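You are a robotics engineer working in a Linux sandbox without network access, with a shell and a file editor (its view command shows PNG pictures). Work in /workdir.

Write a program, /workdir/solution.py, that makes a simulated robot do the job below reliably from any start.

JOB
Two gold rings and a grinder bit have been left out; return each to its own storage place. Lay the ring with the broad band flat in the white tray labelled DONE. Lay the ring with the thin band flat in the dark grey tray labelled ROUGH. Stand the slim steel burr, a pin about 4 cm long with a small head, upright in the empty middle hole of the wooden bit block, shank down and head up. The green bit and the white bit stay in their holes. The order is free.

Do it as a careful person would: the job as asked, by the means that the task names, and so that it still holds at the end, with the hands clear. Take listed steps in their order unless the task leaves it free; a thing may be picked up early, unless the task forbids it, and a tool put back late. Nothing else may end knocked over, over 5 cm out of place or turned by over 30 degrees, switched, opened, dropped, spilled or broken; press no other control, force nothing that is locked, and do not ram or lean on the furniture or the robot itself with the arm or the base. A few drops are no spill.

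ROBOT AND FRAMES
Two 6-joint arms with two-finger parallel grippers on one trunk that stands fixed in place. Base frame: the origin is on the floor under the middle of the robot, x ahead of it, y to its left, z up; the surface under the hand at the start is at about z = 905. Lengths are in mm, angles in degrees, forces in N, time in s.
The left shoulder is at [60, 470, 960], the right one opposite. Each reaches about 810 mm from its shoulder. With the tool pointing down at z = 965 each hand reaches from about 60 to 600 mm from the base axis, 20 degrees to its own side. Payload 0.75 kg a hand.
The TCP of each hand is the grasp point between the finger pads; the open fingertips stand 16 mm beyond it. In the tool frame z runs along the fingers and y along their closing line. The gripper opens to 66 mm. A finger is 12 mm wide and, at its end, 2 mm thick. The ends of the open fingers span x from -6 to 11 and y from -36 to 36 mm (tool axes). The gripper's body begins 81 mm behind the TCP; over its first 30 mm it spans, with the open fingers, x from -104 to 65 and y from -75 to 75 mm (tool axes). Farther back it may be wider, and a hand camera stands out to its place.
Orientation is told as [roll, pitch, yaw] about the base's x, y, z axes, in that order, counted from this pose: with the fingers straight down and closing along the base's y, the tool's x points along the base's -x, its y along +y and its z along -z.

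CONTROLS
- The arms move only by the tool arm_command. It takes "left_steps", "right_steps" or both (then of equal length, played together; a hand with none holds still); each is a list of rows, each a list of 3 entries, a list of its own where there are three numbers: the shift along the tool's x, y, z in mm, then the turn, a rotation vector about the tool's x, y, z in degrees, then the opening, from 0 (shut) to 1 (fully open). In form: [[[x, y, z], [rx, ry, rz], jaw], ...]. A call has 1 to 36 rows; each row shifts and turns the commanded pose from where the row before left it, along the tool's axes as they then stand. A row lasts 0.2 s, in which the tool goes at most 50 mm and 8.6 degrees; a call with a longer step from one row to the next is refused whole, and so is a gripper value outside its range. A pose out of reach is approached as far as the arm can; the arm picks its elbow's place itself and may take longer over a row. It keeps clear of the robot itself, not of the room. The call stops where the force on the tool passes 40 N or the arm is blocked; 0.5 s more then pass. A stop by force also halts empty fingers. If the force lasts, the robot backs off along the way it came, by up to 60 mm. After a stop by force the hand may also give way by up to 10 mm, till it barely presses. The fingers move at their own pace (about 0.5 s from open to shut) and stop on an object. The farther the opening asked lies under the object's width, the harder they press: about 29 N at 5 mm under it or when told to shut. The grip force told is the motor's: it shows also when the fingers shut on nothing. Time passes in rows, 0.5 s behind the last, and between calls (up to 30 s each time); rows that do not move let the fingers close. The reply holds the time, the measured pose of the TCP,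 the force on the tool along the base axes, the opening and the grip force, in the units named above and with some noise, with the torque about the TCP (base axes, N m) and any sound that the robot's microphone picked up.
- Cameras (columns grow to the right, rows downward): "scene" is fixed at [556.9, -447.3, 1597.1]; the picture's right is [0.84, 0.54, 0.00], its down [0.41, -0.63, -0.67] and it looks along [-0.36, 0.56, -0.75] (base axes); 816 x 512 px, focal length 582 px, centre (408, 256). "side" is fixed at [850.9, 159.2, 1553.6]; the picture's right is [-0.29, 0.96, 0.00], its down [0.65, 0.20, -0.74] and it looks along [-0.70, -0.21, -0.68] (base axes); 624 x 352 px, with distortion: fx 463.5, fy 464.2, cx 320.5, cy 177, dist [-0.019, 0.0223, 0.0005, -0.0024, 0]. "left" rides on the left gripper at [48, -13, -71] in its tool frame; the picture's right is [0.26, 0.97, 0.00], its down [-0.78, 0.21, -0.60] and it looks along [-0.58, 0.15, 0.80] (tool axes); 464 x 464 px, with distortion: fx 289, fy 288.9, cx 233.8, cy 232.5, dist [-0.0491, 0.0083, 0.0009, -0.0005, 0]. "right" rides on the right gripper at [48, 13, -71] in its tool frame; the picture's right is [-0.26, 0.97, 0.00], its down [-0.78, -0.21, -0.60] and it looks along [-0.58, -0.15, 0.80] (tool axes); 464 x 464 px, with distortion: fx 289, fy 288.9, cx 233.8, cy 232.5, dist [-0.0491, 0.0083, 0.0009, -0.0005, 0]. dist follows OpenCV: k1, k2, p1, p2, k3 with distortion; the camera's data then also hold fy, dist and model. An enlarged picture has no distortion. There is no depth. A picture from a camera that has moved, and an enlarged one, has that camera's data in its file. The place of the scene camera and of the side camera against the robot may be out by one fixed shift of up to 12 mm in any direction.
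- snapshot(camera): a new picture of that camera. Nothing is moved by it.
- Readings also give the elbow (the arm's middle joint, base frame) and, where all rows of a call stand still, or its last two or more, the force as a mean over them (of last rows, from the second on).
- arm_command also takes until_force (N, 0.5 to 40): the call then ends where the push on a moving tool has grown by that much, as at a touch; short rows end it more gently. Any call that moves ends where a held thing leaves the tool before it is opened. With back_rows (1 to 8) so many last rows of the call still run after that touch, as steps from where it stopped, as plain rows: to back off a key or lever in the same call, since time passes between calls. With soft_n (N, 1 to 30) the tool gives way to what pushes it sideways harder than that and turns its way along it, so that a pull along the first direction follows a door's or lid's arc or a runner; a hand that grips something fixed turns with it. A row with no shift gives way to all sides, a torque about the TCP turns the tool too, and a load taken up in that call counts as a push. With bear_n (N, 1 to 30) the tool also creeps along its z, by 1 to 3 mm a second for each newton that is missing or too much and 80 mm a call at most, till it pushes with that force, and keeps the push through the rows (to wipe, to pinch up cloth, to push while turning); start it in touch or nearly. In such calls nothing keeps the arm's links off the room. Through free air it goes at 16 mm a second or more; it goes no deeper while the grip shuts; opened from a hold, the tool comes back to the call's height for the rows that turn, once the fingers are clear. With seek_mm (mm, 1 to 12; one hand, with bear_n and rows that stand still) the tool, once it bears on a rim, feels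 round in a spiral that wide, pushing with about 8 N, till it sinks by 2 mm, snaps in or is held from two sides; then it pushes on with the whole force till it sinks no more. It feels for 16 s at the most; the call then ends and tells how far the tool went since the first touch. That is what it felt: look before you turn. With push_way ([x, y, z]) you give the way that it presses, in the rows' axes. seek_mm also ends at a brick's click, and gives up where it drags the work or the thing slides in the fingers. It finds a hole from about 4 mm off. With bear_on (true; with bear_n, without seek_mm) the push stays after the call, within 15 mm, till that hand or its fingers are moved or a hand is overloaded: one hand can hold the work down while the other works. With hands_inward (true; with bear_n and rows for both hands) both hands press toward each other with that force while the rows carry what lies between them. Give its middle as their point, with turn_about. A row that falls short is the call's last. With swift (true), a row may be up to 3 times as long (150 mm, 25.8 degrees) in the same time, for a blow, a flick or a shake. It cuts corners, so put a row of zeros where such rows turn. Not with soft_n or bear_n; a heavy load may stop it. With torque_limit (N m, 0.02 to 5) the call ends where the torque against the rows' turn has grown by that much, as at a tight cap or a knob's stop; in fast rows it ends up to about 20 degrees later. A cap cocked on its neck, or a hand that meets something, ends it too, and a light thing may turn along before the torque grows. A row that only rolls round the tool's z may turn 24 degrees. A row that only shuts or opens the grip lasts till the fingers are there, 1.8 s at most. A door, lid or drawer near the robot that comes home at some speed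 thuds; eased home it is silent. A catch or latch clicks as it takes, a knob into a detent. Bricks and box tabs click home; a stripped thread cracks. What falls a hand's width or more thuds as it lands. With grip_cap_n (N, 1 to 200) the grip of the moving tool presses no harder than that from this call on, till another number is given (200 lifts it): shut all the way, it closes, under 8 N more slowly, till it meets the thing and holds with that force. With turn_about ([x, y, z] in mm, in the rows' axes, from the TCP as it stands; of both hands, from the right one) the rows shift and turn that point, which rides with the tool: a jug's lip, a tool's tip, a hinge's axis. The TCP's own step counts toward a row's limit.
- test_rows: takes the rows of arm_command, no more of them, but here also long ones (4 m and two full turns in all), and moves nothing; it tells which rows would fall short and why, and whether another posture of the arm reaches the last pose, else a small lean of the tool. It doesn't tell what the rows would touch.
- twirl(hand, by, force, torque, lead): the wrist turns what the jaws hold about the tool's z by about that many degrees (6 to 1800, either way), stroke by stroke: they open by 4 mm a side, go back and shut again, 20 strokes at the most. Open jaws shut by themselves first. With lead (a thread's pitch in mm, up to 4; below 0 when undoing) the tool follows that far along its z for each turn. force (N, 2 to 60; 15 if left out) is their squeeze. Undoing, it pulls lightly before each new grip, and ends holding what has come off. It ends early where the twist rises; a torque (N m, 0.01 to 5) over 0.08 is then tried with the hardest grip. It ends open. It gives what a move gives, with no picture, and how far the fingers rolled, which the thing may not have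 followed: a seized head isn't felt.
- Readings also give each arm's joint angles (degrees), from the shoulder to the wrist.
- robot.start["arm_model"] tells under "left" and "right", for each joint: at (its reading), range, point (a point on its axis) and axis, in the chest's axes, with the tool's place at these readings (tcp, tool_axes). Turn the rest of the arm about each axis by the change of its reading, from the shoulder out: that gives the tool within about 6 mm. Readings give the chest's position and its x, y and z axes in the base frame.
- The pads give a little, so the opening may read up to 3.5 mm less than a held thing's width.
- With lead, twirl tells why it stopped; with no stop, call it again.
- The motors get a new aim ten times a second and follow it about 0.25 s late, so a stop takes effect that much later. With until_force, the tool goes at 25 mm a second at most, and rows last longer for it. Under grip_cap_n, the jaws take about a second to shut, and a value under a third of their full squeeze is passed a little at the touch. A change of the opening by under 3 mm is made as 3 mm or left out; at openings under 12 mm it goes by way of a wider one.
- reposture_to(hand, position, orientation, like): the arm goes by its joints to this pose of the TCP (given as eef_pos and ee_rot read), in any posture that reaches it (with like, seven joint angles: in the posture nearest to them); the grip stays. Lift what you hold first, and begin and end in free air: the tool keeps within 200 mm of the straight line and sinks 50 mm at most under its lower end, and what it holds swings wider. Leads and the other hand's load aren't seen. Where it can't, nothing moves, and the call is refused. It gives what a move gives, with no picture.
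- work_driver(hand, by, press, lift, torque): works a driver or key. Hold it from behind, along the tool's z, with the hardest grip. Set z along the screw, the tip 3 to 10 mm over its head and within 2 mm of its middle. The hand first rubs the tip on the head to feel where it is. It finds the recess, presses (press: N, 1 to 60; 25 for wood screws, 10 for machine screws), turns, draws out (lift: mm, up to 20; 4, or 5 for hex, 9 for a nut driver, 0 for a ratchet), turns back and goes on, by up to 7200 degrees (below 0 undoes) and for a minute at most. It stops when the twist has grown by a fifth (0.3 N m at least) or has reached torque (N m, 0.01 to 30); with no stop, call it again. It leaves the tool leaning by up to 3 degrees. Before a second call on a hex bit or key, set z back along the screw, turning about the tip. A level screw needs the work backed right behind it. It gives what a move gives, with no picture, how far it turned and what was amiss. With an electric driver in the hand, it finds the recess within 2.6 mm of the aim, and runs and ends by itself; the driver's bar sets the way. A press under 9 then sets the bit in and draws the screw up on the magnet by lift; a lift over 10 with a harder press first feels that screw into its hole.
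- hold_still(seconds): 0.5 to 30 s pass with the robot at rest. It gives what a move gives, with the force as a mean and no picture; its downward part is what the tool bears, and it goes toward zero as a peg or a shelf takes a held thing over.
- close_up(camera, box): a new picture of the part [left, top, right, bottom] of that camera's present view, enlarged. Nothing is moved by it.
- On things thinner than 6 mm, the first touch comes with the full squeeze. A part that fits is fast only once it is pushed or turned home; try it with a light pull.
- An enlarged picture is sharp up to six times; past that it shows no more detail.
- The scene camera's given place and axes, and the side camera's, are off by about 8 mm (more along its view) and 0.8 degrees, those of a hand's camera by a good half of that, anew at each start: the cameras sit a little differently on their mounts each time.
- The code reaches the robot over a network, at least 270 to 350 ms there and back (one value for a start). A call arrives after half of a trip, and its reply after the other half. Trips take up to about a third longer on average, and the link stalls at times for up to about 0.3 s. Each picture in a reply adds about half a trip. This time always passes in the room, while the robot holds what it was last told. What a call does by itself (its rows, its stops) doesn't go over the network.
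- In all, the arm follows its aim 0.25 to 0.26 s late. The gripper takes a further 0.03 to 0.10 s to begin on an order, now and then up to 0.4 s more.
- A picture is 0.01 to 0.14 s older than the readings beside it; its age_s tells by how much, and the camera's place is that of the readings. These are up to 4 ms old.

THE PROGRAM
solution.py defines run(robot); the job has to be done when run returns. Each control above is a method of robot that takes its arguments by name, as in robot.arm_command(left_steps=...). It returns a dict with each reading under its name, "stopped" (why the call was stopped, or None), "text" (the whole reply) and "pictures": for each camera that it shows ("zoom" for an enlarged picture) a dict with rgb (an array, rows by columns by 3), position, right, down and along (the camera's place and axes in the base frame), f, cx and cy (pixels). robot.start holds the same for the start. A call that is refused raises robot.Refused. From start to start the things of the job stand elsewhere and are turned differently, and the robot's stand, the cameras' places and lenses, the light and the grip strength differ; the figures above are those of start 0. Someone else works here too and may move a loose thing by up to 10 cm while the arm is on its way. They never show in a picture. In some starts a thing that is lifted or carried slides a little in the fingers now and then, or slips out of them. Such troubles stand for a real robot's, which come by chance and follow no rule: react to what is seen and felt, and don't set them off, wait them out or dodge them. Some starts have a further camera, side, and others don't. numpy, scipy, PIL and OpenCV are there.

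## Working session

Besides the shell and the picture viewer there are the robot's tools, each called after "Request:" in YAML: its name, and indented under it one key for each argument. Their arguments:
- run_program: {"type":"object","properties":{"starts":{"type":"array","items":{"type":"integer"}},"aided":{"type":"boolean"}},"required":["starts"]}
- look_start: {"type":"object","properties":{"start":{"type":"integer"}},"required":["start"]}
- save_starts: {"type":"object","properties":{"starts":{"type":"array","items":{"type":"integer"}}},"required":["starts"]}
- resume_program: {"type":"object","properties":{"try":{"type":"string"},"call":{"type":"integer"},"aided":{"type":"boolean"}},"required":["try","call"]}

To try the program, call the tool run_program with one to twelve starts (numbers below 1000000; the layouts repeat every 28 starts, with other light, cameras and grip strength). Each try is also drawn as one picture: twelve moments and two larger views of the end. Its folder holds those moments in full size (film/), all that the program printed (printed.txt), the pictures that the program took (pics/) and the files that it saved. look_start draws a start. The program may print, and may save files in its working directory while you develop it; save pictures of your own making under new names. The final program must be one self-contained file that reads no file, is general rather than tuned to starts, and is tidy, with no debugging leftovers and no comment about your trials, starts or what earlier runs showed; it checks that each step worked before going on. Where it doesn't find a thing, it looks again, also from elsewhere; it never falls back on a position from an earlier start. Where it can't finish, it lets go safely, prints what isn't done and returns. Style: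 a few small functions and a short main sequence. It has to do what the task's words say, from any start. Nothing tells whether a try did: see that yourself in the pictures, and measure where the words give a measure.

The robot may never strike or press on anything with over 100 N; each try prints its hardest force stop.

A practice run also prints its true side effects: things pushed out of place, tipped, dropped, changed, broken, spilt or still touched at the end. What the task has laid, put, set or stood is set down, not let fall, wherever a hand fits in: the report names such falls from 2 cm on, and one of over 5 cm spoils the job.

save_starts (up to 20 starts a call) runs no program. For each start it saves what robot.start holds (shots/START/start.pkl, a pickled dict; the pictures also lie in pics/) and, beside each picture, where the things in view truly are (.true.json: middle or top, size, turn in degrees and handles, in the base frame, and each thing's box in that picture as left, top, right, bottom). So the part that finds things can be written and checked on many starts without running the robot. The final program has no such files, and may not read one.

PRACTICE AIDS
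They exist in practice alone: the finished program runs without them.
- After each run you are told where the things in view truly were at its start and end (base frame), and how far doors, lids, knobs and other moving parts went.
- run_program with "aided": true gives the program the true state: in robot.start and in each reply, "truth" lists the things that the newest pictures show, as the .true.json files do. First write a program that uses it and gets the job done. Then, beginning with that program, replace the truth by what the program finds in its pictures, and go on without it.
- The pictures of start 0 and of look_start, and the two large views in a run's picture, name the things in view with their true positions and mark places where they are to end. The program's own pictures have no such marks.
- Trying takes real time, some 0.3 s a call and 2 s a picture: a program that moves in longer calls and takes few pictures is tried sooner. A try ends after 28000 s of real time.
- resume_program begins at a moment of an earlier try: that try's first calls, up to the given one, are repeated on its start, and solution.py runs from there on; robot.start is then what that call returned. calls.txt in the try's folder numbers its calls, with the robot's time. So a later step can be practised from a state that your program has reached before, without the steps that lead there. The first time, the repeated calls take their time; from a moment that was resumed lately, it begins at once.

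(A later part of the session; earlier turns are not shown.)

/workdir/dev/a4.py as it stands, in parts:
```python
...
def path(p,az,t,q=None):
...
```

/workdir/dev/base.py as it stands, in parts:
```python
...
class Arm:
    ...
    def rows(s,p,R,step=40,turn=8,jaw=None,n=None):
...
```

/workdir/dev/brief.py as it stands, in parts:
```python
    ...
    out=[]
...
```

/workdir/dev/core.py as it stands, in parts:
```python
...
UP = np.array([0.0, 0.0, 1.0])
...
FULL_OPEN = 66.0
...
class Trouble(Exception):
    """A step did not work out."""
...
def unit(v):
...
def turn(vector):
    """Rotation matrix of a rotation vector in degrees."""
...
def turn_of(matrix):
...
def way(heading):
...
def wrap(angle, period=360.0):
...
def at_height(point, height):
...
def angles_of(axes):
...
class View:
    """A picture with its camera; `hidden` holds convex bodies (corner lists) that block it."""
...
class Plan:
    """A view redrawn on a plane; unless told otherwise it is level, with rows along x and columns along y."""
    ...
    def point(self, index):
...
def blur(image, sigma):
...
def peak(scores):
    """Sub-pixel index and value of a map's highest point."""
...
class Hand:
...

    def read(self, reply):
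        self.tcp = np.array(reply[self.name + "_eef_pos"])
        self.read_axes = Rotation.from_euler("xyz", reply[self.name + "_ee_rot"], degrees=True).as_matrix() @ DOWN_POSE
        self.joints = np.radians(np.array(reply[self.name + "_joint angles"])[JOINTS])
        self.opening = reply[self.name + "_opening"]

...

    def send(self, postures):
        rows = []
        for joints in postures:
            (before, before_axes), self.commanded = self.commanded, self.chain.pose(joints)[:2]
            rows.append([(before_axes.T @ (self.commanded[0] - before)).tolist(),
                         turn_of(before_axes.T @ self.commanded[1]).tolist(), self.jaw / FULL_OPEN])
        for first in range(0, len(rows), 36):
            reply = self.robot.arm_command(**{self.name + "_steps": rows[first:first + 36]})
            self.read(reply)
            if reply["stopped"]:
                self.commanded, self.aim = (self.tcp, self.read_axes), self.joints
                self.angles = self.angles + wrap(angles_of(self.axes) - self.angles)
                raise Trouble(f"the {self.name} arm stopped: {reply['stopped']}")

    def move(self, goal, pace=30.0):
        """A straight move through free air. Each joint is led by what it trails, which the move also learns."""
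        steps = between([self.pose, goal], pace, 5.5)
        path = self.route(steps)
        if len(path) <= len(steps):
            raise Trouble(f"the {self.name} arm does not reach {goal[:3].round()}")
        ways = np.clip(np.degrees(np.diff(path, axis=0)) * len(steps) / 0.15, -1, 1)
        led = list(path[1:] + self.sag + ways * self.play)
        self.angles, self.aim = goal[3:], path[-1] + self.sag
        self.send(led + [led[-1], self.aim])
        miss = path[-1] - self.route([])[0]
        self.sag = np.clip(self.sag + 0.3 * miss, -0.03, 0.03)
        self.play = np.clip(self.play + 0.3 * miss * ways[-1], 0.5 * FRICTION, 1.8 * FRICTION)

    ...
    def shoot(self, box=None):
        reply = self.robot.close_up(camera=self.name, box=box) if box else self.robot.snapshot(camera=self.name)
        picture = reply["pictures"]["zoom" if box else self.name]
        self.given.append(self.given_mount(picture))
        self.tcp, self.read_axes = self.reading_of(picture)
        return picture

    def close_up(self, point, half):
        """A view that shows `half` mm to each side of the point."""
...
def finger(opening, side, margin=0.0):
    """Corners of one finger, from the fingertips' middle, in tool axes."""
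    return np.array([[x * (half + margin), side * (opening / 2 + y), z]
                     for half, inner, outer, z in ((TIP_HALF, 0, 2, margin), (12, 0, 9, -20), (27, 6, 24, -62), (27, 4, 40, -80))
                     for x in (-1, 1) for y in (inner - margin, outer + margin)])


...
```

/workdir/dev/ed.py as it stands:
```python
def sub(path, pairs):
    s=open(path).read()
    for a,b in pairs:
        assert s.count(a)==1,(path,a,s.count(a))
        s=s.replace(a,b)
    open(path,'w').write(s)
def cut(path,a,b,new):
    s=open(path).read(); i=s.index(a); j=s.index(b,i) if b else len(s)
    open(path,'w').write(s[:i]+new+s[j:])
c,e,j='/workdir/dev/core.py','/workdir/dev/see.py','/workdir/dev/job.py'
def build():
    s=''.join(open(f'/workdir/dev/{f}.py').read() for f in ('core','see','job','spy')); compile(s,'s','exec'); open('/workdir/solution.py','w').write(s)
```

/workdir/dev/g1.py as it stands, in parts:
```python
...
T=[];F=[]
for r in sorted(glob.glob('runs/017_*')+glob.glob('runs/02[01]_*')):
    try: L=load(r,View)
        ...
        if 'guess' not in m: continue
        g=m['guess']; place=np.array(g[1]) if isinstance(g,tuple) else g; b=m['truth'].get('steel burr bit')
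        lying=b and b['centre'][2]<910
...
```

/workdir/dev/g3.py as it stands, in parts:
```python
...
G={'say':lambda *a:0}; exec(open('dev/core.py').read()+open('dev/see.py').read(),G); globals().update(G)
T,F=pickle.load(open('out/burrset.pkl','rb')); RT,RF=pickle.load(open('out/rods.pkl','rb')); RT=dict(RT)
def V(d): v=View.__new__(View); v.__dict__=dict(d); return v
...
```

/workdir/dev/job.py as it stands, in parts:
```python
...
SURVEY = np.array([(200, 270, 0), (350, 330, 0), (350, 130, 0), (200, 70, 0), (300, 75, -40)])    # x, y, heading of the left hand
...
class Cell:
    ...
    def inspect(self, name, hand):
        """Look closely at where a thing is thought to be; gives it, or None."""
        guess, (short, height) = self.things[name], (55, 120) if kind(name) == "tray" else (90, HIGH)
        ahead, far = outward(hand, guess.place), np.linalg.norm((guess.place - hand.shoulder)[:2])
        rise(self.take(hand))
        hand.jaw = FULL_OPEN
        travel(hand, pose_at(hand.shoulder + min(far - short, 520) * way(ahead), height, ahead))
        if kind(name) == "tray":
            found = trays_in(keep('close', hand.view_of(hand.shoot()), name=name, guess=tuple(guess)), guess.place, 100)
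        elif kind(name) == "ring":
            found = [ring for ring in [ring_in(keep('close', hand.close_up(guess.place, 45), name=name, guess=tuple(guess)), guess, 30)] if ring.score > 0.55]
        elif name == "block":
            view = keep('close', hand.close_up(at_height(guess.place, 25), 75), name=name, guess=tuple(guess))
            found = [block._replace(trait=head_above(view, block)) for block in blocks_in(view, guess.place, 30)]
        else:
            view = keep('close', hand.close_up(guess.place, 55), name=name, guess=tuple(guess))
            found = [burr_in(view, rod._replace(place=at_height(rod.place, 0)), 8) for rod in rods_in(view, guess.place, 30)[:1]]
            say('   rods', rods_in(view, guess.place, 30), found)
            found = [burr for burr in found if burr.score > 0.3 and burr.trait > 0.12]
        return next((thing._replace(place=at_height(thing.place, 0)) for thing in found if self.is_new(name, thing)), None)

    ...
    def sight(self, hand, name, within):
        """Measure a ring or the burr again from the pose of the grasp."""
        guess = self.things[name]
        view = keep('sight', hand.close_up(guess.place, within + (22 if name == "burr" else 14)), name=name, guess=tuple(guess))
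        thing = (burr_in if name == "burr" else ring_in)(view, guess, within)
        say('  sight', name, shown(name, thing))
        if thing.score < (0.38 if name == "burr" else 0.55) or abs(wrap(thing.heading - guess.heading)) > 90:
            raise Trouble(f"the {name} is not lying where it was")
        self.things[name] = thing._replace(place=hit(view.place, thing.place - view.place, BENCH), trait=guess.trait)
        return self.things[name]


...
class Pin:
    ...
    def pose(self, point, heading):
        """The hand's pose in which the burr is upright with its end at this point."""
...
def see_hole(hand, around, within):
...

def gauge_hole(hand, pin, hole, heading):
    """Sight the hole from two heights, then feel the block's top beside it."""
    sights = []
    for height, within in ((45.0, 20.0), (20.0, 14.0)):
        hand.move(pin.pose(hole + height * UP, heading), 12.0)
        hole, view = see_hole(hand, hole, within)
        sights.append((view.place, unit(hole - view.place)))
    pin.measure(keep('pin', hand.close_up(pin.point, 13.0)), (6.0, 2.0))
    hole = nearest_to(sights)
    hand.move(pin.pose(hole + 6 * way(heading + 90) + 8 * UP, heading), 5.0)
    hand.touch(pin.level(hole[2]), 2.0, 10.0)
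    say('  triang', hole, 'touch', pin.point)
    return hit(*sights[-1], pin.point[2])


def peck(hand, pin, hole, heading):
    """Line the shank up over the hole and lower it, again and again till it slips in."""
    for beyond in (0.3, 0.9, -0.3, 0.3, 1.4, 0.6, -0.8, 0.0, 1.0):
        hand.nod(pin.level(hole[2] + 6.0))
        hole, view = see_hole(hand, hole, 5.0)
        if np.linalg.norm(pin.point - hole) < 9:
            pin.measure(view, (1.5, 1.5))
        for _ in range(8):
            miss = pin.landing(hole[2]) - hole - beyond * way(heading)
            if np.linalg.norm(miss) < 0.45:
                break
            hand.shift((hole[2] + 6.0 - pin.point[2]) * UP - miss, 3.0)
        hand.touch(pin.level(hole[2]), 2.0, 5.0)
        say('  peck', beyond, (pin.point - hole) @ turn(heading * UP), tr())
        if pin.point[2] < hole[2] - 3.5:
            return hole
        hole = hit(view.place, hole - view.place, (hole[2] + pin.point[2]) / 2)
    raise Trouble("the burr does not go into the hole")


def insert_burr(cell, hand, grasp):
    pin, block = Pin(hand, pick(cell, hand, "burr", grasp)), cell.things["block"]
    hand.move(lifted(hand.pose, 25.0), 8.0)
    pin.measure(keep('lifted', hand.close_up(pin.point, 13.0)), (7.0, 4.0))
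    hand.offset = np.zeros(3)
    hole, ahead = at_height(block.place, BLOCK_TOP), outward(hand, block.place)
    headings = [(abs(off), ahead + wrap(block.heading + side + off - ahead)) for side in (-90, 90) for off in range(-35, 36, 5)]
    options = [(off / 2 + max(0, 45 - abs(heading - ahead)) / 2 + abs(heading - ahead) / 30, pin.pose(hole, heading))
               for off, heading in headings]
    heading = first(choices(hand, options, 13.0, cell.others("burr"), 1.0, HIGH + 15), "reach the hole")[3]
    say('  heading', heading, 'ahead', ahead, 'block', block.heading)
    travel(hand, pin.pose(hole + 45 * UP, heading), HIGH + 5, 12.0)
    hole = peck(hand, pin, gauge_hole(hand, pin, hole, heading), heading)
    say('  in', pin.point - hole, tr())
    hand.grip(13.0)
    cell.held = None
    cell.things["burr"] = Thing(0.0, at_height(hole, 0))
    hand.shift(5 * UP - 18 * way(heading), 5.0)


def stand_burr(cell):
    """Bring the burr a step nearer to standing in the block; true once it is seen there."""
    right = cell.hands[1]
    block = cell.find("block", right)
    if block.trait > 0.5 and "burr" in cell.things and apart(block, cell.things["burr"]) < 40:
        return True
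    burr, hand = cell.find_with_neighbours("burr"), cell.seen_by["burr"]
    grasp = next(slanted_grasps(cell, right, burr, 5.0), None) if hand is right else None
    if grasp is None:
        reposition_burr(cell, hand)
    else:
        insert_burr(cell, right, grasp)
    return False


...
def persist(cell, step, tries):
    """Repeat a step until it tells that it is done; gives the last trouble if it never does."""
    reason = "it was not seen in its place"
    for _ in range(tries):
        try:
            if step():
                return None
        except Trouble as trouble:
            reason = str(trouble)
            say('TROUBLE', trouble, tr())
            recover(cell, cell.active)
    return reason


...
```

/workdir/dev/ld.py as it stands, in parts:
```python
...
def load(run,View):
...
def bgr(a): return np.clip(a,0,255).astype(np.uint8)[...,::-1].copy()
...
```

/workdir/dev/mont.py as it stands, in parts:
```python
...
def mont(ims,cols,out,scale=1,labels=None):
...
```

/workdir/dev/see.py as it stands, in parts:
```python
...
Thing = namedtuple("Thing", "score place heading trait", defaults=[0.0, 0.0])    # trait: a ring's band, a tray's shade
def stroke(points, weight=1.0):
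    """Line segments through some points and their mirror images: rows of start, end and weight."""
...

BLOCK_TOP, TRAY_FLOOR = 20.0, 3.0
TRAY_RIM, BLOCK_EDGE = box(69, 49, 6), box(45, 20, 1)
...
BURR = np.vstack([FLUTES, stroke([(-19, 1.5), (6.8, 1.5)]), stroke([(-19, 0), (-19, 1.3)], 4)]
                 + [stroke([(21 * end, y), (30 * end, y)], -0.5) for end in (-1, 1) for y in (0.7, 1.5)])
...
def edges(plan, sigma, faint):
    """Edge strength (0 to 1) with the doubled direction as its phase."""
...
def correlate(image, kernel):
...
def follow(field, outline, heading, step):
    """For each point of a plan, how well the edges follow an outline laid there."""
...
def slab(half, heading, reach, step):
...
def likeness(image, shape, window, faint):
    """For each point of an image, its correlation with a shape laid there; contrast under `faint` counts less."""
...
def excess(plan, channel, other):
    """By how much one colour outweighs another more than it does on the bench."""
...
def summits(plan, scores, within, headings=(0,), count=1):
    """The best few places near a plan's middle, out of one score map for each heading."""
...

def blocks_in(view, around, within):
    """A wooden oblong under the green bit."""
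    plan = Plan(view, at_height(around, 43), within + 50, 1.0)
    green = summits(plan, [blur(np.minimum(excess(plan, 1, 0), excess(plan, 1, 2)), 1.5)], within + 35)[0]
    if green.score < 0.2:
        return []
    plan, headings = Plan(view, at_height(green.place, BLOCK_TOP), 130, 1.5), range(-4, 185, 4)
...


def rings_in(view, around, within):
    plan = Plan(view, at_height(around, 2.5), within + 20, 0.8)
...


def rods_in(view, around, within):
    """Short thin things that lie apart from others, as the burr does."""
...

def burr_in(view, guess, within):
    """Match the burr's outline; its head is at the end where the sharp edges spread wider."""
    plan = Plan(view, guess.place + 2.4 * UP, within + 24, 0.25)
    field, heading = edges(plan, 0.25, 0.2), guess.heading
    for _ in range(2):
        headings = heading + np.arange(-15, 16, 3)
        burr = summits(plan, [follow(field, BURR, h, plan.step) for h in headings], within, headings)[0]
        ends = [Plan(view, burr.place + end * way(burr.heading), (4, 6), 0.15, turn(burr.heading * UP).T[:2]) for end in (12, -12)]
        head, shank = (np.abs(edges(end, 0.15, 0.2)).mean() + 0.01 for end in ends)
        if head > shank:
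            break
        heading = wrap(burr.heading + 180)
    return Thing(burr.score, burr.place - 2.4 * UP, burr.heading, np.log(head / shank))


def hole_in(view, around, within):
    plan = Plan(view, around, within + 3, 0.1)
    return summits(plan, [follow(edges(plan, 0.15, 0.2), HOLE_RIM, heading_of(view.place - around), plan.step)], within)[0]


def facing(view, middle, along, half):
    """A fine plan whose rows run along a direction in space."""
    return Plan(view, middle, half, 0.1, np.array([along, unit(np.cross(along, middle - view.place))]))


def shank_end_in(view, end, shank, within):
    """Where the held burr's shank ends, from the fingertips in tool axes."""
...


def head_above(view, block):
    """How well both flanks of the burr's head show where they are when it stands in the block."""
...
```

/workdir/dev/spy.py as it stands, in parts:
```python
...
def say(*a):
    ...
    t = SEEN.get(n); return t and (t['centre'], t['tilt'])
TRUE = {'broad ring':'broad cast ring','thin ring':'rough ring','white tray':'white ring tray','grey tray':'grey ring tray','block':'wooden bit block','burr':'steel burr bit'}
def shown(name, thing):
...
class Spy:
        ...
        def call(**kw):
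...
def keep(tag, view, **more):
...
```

View /workdir/out/m1.png

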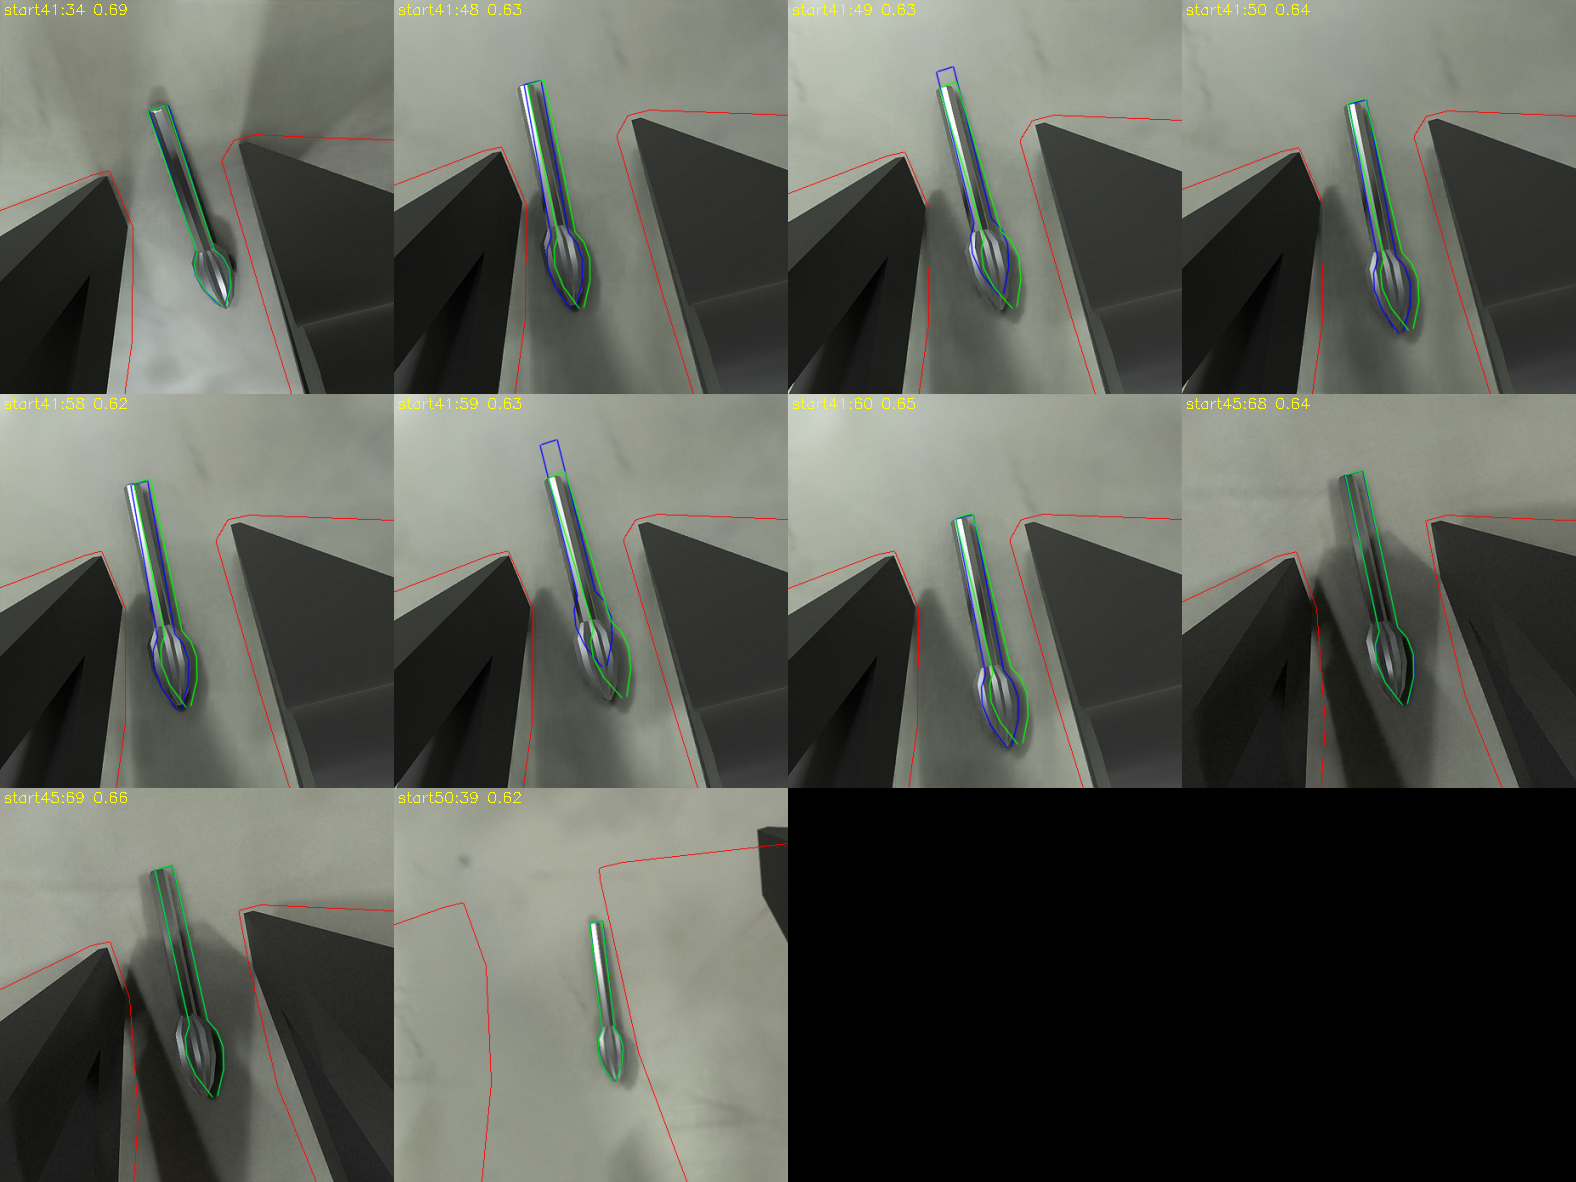

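```bash
cd /workdir/dev; python3 - <<'E'
from ed import *
sub(c,[("(27, 4, 40, -80)","(27, 12, 40, -80)")])
cut(c,"    def send(self, postures):","    def move(",'''    def send(self, postures):
        rows, (tcp, axes) = [], self.commanded
        for goal, goal_axes, _ in map(self.chain.pose, postures):
            count = int(max(np.linalg.norm(goal - tcp) / 45, np.linalg.norm(turn_of(axes.T @ goal_axes)) / 8)) + 1
            for left in range(count, 0, -1):
                shift, spin = axes.T @ (goal - tcp) / left, turn_of(axes.T @ goal_axes) / left
                tcp, axes = tcp + axes @ shift, axes @ turn(spin)
                rows.append(([shift.tolist(), spin.tolist(), self.jaw / FULL_OPEN], (tcp, axes)))
        for first in range(0, len(rows), 36):
            steps, poses = zip(*rows[first:first + 36])
            reply = self.robot.arm_command(**{self.name + "_steps": list(steps)})
            self.read(reply)
            self.commanded = poses[-1]
            if reply["stopped"]:
                self.commanded, self.aim = (self.tcp, self.read_axes), self.joints
                self.angles = self.angles + wrap(angles_of(self.axes) - self.angles)
                raise Trouble(f"the {self.name} arm stopped: {reply['stopped']}")

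''')
cut(e,'def blocks_in','def rings_in','''def greenness(plan):
    return np.minimum(excess(plan, 1, 0), excess(plan, 1, 2))


def blocks_in(view, around, within):
    """A wooden oblong under the green bit, heading toward that bit."""
    plan = Plan(view, at_height(around, BIT_MIDDLE), within + 50, 1.0)
    green = summits(plan, [blur(greenness(plan), 1.5)], within + 35)[0]
    if green.score < 0.2:
        return []
    plan, headings = Plan(view, at_height(green.place, BLOCK_TOP), 130, 1.5), range(-4, 185, 4)
    wood, field = np.clip(excess(plan, 0, 1) / 0.25, 0, 1), edges(plan, 1.3, 0.02)
    scores = [follow(field, BLOCK_EDGE, h, plan.step) * likeness(wood, *(slab(half, h, 90, plan.step) for half in ((46, 22), (75, 50))), 0.1)
              for h in headings]
    return [block._replace(heading=block.heading + 180 * ((green.place - block.place) @ way(block.heading) < 0))
            for block in summits(plan, scores, 42, headings) if block.score > 0.25]


''')
cut(e,'def burr_in','def hole_in','''def burr_in(view, guess, within):
    """Match the outline of the lying burr."""
    plan, headings = Plan(view, at_height(guess.place, 2.4), within + 24, 0.25), guess.heading + np.arange(-15, 16, 3)
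    field = edges(plan, 0.25, 0.1)
    burr = summits(plan, [follow(field, BURR, h, plan.step) for h in headings], within, headings)[0]
    return burr._replace(place=at_height(burr.place, 0))


def burrs_in(view, around, within):
    """A rod that has the burr's outline; its head is at the end where the sharp edges spread wider."""
    def widening(burr):
        ends = [Plan(view, at_height(burr.place + end * way(burr.heading), 2.4), (4, 6), 0.15, turn(burr.heading * UP).T[:2]) for end in (12, -12)]
        head, shank = (np.abs(edges(end, 0.15, 0.2)).mean() + 0.01 for end in ends)
        return np.log(head / shank)

    burrs = [burr_in(view, rod._replace(heading=wrap(rod.heading + half_turn)), 8)
             for rod in rods_in(view, around, within)[:1] if rod.score > 0.62 for half_turn in (0, 180)]
    burrs = [burr._replace(trait=widening(burr)) for burr in burrs]
    say('   burrs', [(round(float(b.score), 2), round(b.trait, 2)) for b in burrs])
    return [burr for burr in burrs if burr.score > 0.45 and burr.trait > 0.12]


''')
cut(e,'def facing','def shank_end_in','''def facing(view, middle, along, half, step=0.1):
    """A plan that faces the camera, with its rows running along a direction in space."""
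    return Plan(view, middle, half, step, np.array([along, unit(np.cross(along, middle - view.place))]))


def middle_hole(view, block):
    """Roughly where the block's middle hole is seen, going by the green bit beside it."""
    beside = 30 * way(block.heading) + (BIT_MIDDLE - BLOCK_TOP) * UP
    green = at_height(block.place, BLOCK_TOP) + beside
    plan = facing(view, green, UP, 60, 0.5)
    bit = slab((8, 3), 0, 14, plan.step)
    index, score = peak(correlate(np.clip(greenness(plan), 0, 0.4), bit - bit.mean()) / bit.sum())
    say('   green', round(float(score), 2), plan.point(index) - green)
    if score < 0.1:
        raise Trouble("the green bit is not in sight")
    ray = unit(plan.point(index) - view.place)
    return view.place + ray * ((green - view.place) @ ray) - beside


''')
cut(e,'def head_above',None,'''def head_above(view, hole):
    """How well both flanks of the burr's head show where they are when it stands in this hole."""
    plan = facing(view, hole + 24 * UP, UP, (13, 9))
    field, flanks = edges(plan, 0.25, 0.15), np.split(stroke([(-7, 2.0), (-4, 2.8), (-0.5, 3.0), (3, 2.5), (6, 1.4)]), 2)
    return max(np.min([follow(field, flank, 0, plan.step / scale) for flank in flanks], 0)[80:-80, 40:-40].max() for scale in (0.88, 1, 1.12))
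''')
sub(e,[("BLOCK_TOP, TRAY_FLOOR = 20.0, 3.0","BLOCK_TOP, BIT_MIDDLE, TRAY_FLOOR = 20.0, 43.0, 3.0")])
E
cd ..; cat > dev/g6.py <<'E'
import sys,time; sys.path.insert(0,'/workdir/dev')
from ld import *
LOG=[]
G={'say':lambda *a:LOG.append(a)}; exec(open('dev/core.py').read()+open('dev/see.py').read(),G); globals().update(G)
def V(d): v=View.__new__(View); v.__dict__=dict(d); return v
if sys.argv[1]=='a':
    T,F=pickle.load(open('out/burrset.pkl','rb')); res=[]
    for n,t,d,p,h,z in T:
        if t=='close':
            b=burrs_in(V(d),p,30); res.append((b[0].score,b[0].trait) if b else (0,0))
            if len(b)!=1 or (h and abs(wrap(b[0].heading-h))>30 and int(n.split(':')[1])>17): print('BAD',n,LOG[-1],h,b)
    print('close',np.sort(np.array(res),0)[:6].T)
    print('high',np.sort([burr_in(V(d),Thing(0,p,h),25).score for n,t,d,p,h,z in T if t=='sight' and z>60])[:8])
    print('low',np.sort([burr_in(V(d),Thing(0,p,h),10).score for n,t,d,p,h,z in T if t=='sight' and z<60])[:8])
    for n,t,d,p,b in F:
        for r in burrs_in(V(d),p,30):
            if b is None or b[2]>910 or np.linalg.norm((r.place-b)[:2])>30: print('FALSE',n,r)
else:
    for r in sorted(glob.glob('runs/017_*')+glob.glob('runs/02[01]_*')):
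        L=load(r,View); out=[]; blk=None; prev=None
        for k,(t,v,m) in enumerate(L[:130]):
            b=m['truth'].get('steel burr bit')
            if t=='close' and m.get('name')=='block':
                g=m['guess']; bs=blocks_in(v,np.array(g[1]) if isinstance(g,tuple) else g,30)
                if not bs: out.append('none'); continue
                blk=bs[0]; h=middle_hole(v,blk); up=b and b['centre'][2]>925
                tg=np.subtract(m['truth']['green rubber point']['centre'],m['truth']['wooden bit block']['centre'])
                out.append(('S' if up else 'e')+f'{head_above(v,h):.2f}'+('' if unit(tg*[1,1,0])@way(blk.heading)>0.9 else 'SIDE')+(f'g{LOG[-1][1]}' if LOG[-1][1]<0.2 else ''))
            if t=='hole' and prev!='hole' and prev!='pin':
                try:
                    h=middle_hole(v,blk); q=hole_in(v,h,12); out.append(f'[{k} g{LOG[-1][1]} h{q.score:.2f} {(q.place-h)[:2].round()}]')
                except Trouble: out.append(f'[{k} nogreen]')
            prev=t
        print(r[5:],' '.join(out),flush=True)
E
(python3 dev/g6.py a > out/a.txt & python3 dev/g6.py b; wait; cat out/a.txt)
```

```text
017_start11 e0.08 e0.09 [41 nogreen] S0.75
017_start15 e0.14 [37 g0.13 h0.85 [4. 5.]] S0.67
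017_start2 e0.23 e0.22 [43 g0.18 h0.87 [2. 4.]] e0.28 [64 g0.18 h0.88 [3. 3.]] S0.52
017_start21 e0.16 e0.16 [43 g0.28 h0.96 [6. 0.]] e0.15 [64 g0.17 h0.96 [8. 0.]] S0.55
017_start24 e0.09 e0.11 e0.09 [56 nogreen] S0.79
017_start26 e0.01 e0.02 [43 g0.33 h0.81 [-2.  1.]] S0.82
017_start3 e0.03 e0.05 [42 g0.17 h0.90 [1. 7.]] S0.83
017_start7 e0.16 e0.13 [45 g0.32 h0.91 [-4.  3.]] e0.13 [59 nogreen] S0.23 S0.36 S0.31 S0.35
017_start8 e0.29 [36 nogreen] S0.40
017_start9 e0.00 e0.00 e0.01 e0.00 e0.00 e0.00 e0.00
020_start38 e0.23 e0.22 e0.26 [39 g0.31 h0.96 [ 3. -5.]] S0.83 S0.82
020_start41 e0.00 e0.00 e0.00 e0.00 e0.01 e0.00 e0.00
021_start41 e0.00 e0.00 e0.00 e0.00 [44 nogreen] e0.00 e0.00 e0.00 e0.00 [73 nogreen] e-0.00 [84 nogreen] S0.89 S0.89 S0.90 S0.89
021_start42 e0.10 e0.12 [34 nogreen] S0.84 S0.82
021_start44 e0.12 e0.12 e0.12 [41 nogreen] S0.76 S0.75
021_start45 e0.01 e0.01 [33 g0.32 h0.81 [1. 1.]] e0.01 [47 g0.32 h0.33 [-8. 11.]] e0.02 e0.05 [71 g0.31 h0.03 [10. 11.]] e0.05 [80 g0.31 h0.00 [10. 12.]] e0.03 [93 g0.31 h0.24 [10. 11.]] e0.07 e0.07 [122 g0.3 h0.06 [12. 11.]]
021_start46 e0.00 e0.01 e0.00 e0.00 e0.00 [45 nogreen] S0.39 S0.38
021_start47 e0.01 e0.02 e0.03 [38 g0.3 h0.92 [7. 1.]] S0.76 S0.77
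021_start50 e0.00 e0.00 e-0.00 [45 g0.2 h0.93 [5. 3.]] S0.83 S0.80
021_start51 
021_start53 e0.29 e0.18 e0.21 [38 nogreen] S0.55 S0.57
021_start55 e0.02 e0.03 e0.03 [41 g0.11 h0.90 [1. 7.]] S0.84 S0.83
BAD 017_start7:39 ('   burrs', [(0.64, np.float32(-0.33)), (0.61, np.float32(0.42))]) 165.06738335452974 [Thing(score=np.float32(0.61276275), place=array([ 339.29, -138.72,  905.  ]), heading=np.float64(-19.033692579716444), trait=np.float32(0.41681138))]
BAD 017_start7:55 ('   burrs', [(0.65, np.float32(-0.31)), (0.61, np.float32(0.4))]) 165.62385231256485 [Thing(score=np.float32(0.6089744), place=array([ 336.7 , -139.63,  905.  ]), heading=np.float64(-16.739805072546005), trait=np.float32(0.39613456))]
BAD 017_start9:46 ('   burrs', [(0.52, np.float32(-0.32)), (0.49, np.float32(0.22))]) 81.80647258460522 [Thing(score=np.float32(0.49285108), place=array([335.33, -26.15, 905.  ]), heading=np.float64(-96.28735659271479), trait=np.float32(0.2187222))]
BAD 021_start44:35 ('   burrs', [(0.67, np.float32(0.3)), (0.64, np.float32(-0.25))]) -0.6423471495509148 [Thing(score=np.float32(0.6726898), place=array([ 337.29, -178.37,  905.  ]), heading=np.float64(98.89380717277527), trait=np.float32(0.29632285))]
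BAD 021_start45:64 ('   burrs', [(0.62, np.float32(-0.31)), (0.67, np.float32(0.26))]) -1.2222177758812904 [Thing(score=np.float32(0.6662121), place=array([341.07, -56.01, 905.  ]), heading=np.float64(-100.18536211550236), trait=np.float32(0.2575522))]
BAD 021_start47:34 ('   burrs', [(0.6, np.float32(-0.46)), (0.59, np.float32(0.47))]) -1.0990472063422203 [Thing(score=np.float32(0.59202176), place=array([ 318.89, -139.45,  905.  ]), heading=np.float64(-99.02557376027107), trait=np.float32(0.47428867))]
BAD 021_start50:38 ('   burrs', [(0.63, np.float32(-0.43)), (0.66, np.float32(0.55))]) 1.3380177523940802 [Thing(score=np.float32(0.6639105), place=array([315.86, -60.86, 905.  ]), heading=np.float64(-36.86839209496975), trait=np.float32(0.55036056))]
close [[0.49 0.52 0.56 0.59 0.61 0.61]
 [0.21 0.22 0.23 0.25 0.26 0.29]]
high [0.49 0.51 0.55 0.55 0.6  0.6  0.61 0.61]
low [0.32 0.36 0.39 0.39 0.4  0.43 0.45 0.5 ]
```

```bash
cd /workdir; cat > dev/g7.py <<'E'
import sys,time; sys.path.insert(0,'/workdir/dev')
from ld import *
LOG=[]
G={'say':lambda *a:LOG.append(a)}; exec(open('dev/core.py').read()+open('dev/see.py').read(),G); globals().update(G)
S=[]
for r in sorted(glob.glob('runs/017_*')+glob.glob('runs/02[01]_*')):
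    L=load(r,View); seen=set()
    for k,(t,v,m) in enumerate(L[:180]):
        b=m['truth'].get('steel burr bit')
        if t=='close' and m.get('name')=='block':
            g=m['guess']; blk=blocks_in(v,np.array(g[1]) if isinstance(g,tuple) else g,30)[0]
            up=0 if not b or b['centre'][2]<925 else (1 if b['tilt']<30 else 2)
            S.append((r[5:],up,v.__dict__,tuple(blk)))
pickle.dump(S,open('out/stand.pkl','wb'))
E
python3 dev/g7.py; cat > dev/g8.py <<'E'
import sys,time; sys.path.insert(0,'/workdir/dev')
from ld import *
G={'say':lambda *a:0}; exec(open('dev/core.py').read()+open('dev/see.py').read(),G); globals().update(G)
def V(d): v=View.__new__(View); v.__dict__=dict(d); return v
S=pickle.load(open('out/stand.pkl','rb')); ims=[];lab=[];done=set()
for n,up,d,b in S:
    if up and (n,up) not in done:
        done.add((n,up)); v=V(d); h=middle_hole(v,Thing(*b)); ims.append(bgr(facing(v,h+16*UP,-UP,(24,13),0.12).rgb)); lab.append(f'{n[9:]} {head_above(v,h):.2f}')
mont(ims,7,'out/m1.png',1,lab)
E
python3 dev/g8.py
```

```text
(no output)
```

View /workdir/out/m1.png

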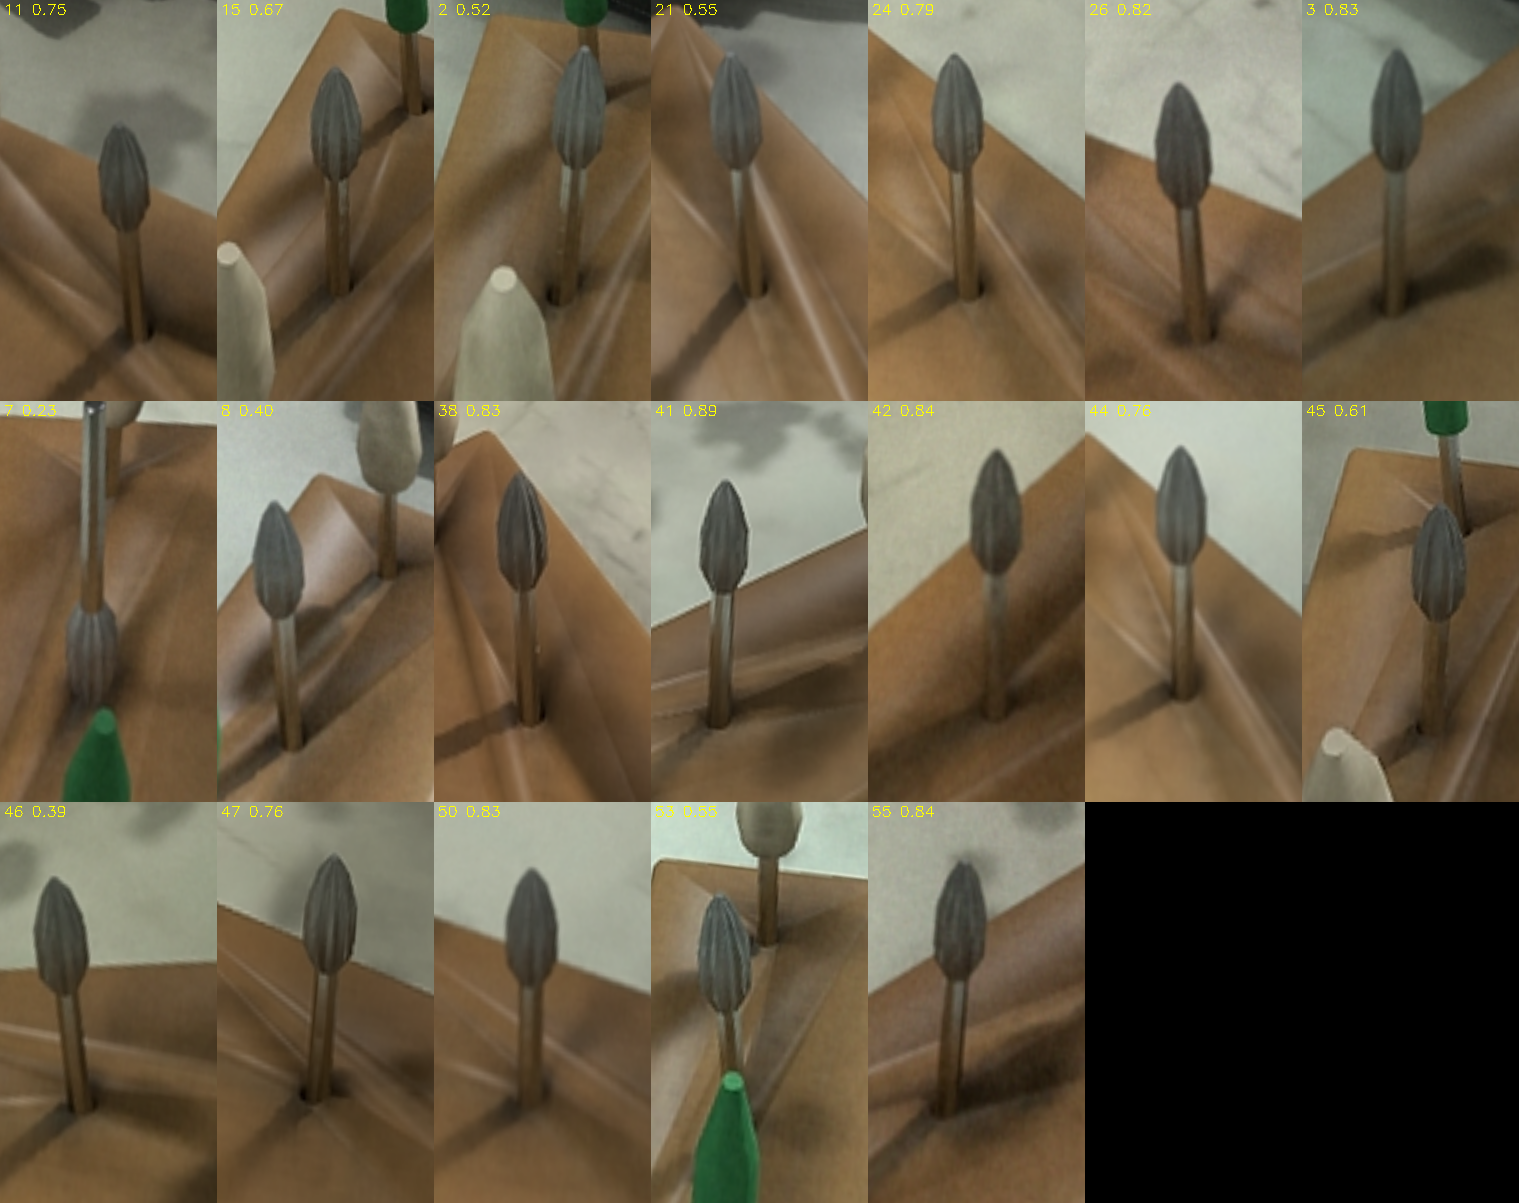

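```bash
cd /workdir/dev; python3 - <<'E'
from ed import *
cut(e,'def head_above',None,'''def head_above(view, hole):
    """How well the burr's grey head shows, by both its flanks, where it is when the burr stands in this hole."""
    plan = facing(view, hole + 24 * UP, UP, (16, 13), 0.15)
    field, flanks = edges(plan, 0.25, 0.1), np.split(stroke([(-7, 2.0), (-4, 2.8), (-0.5, 3.0), (3, 2.5), (6, 1.4)]), 2)
    scores = [np.min([follow(field, flank, 0, plan.step / scale) for flank in flanks], 0) for scale in (0.9, 1, 1.1)]
    grey = np.abs(blur(plan.log[..., 0] - plan.log[..., 2], 10)) < 0.35
    return (np.max(scores, 0) * grey)[60:-60, 30:-30].max()
''')
E
cd ..; cat > dev/g9.py <<'E'
exec(open('dev/g8.py').read().split("S=pickle")[0])
S=pickle.load(open('out/stand.pkl','rb')); R={0:[],1:[],2:[]}
for n,up,d,b in S:
    v=V(d); R[up].append(head_above(v,middle_hole(v,Thing(*b))))
print(np.sort(R[0])[::-1][:8],np.sort(R[1])[:10],R[2])
E
python3 dev/g9.py
```

```text
[0.37 0.23 0.17 0.16 0.15 0.14 0.14 0.13] [0.58 0.59 0.62 0.65 0.71 0.72 0.8  0.8  0.8  0.82] [np.float32(0.1809616), np.float32(0.23927064), np.float32(0.18884167), np.float32(0.24364555)]
```

```bash
cd /workdir/dev; python3 - <<'E'
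from ed import *
cut(j,'''            found = [block._replace(trait=head_above''','''        return next((thing._replace''','''            found = [block._replace(trait=head_above(view, middle_hole(view, block))) for block in blocks_in(view, guess.place, 30)]
        else:
            found = burrs_in(keep('close', hand.close_up(guess.place, 55), name=name, guess=tuple(guess)), guess.place, 30)
''')
sub(j,[
('''        if thing.score < (0.38 if name == "burr" else 0.55) or abs(wrap(thing.heading - guess.heading)) > 90:
''','''        if thing.score < (0.44 if name == "burr" else 0.55):
'''),
('''def gauge_hole(hand, pin, hole, heading):
    """Sight the hole from two heights, then feel the block's top beside it."""
    sights = []
    for height, within in ((45.0, 20.0), (20.0, 14.0)):
        hand.move(pin.pose(hole + height * UP, heading), 12.0)
        hole, view = see_hole(hand, hole, within)
''','''def gauge_hole(hand, pin, block, heading):
    """Sight the hole from two heights, then feel the block's top beside it."""
    hole, sights = middle_hole(keep('wide', hand.close_up(at_height(block.place, 35), 85), block=tuple(block)), block), []
    for height in (45.0, 20.0):
        hand.move(pin.pose(hole + height * UP, heading), 12.0)
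        hole, view = see_hole(hand, hole, 14.0)
'''),
("gauge_hole(hand, pin, hole, heading), heading)","gauge_hole(hand, pin, block, heading), heading)"),
("block.trait > 0.5","block.trait > 0.45"),
('''    for beyond in (0.3, 0.9,''','''    start = hole
    for beyond in (0.3, 0.9,'''),
('''        if np.linalg.norm(pin.point - hole) < 9:
''','''        if np.linalg.norm(hole - start) > 14:
            raise Trouble("the block is being pushed away")
        if np.linalg.norm(pin.point - hole) < 9:
'''),
('''            reason = str(trouble)
''','''            reason = str(trouble)
'''),
])
sub(c,[('''            reply = self.robot.arm_command(**{self.name + "_steps": list(steps)})
''','''            reply = self.call("arm_command", **{self.name + "_steps": list(steps)})
'''),
('''        reply = self.robot.close_up(camera=self.name, box=box) if box else self.robot.snapshot(camera=self.name)
''','''        reply = self.call("close_up", camera=self.name, box=box) if box else self.call("snapshot", camera=self.name)
'''),
('''    def read(self, reply):
''','''    def call(self, control, **arguments):
        try:
            return getattr(self.robot, control)(**arguments)
        except self.robot.Refused as refusal:
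            raise Trouble(f"{control} was refused: {refusal}") from None

    def read(self, reply):
''')])
build()
E
cat > brief2.sh <<'E'
python3 /workdir/dev/brief.py "$@" | sed 's/?white! ?grey! <the white tray was taken for the grey tray >/SWT/; s/?broad! ?thin! <the broad ring was taken for the thin ring >/SWR/; s/{SURVEY 1} //' | cut -c1-900
E
chmod +x brief2.sh
```

```text
(no output)
```

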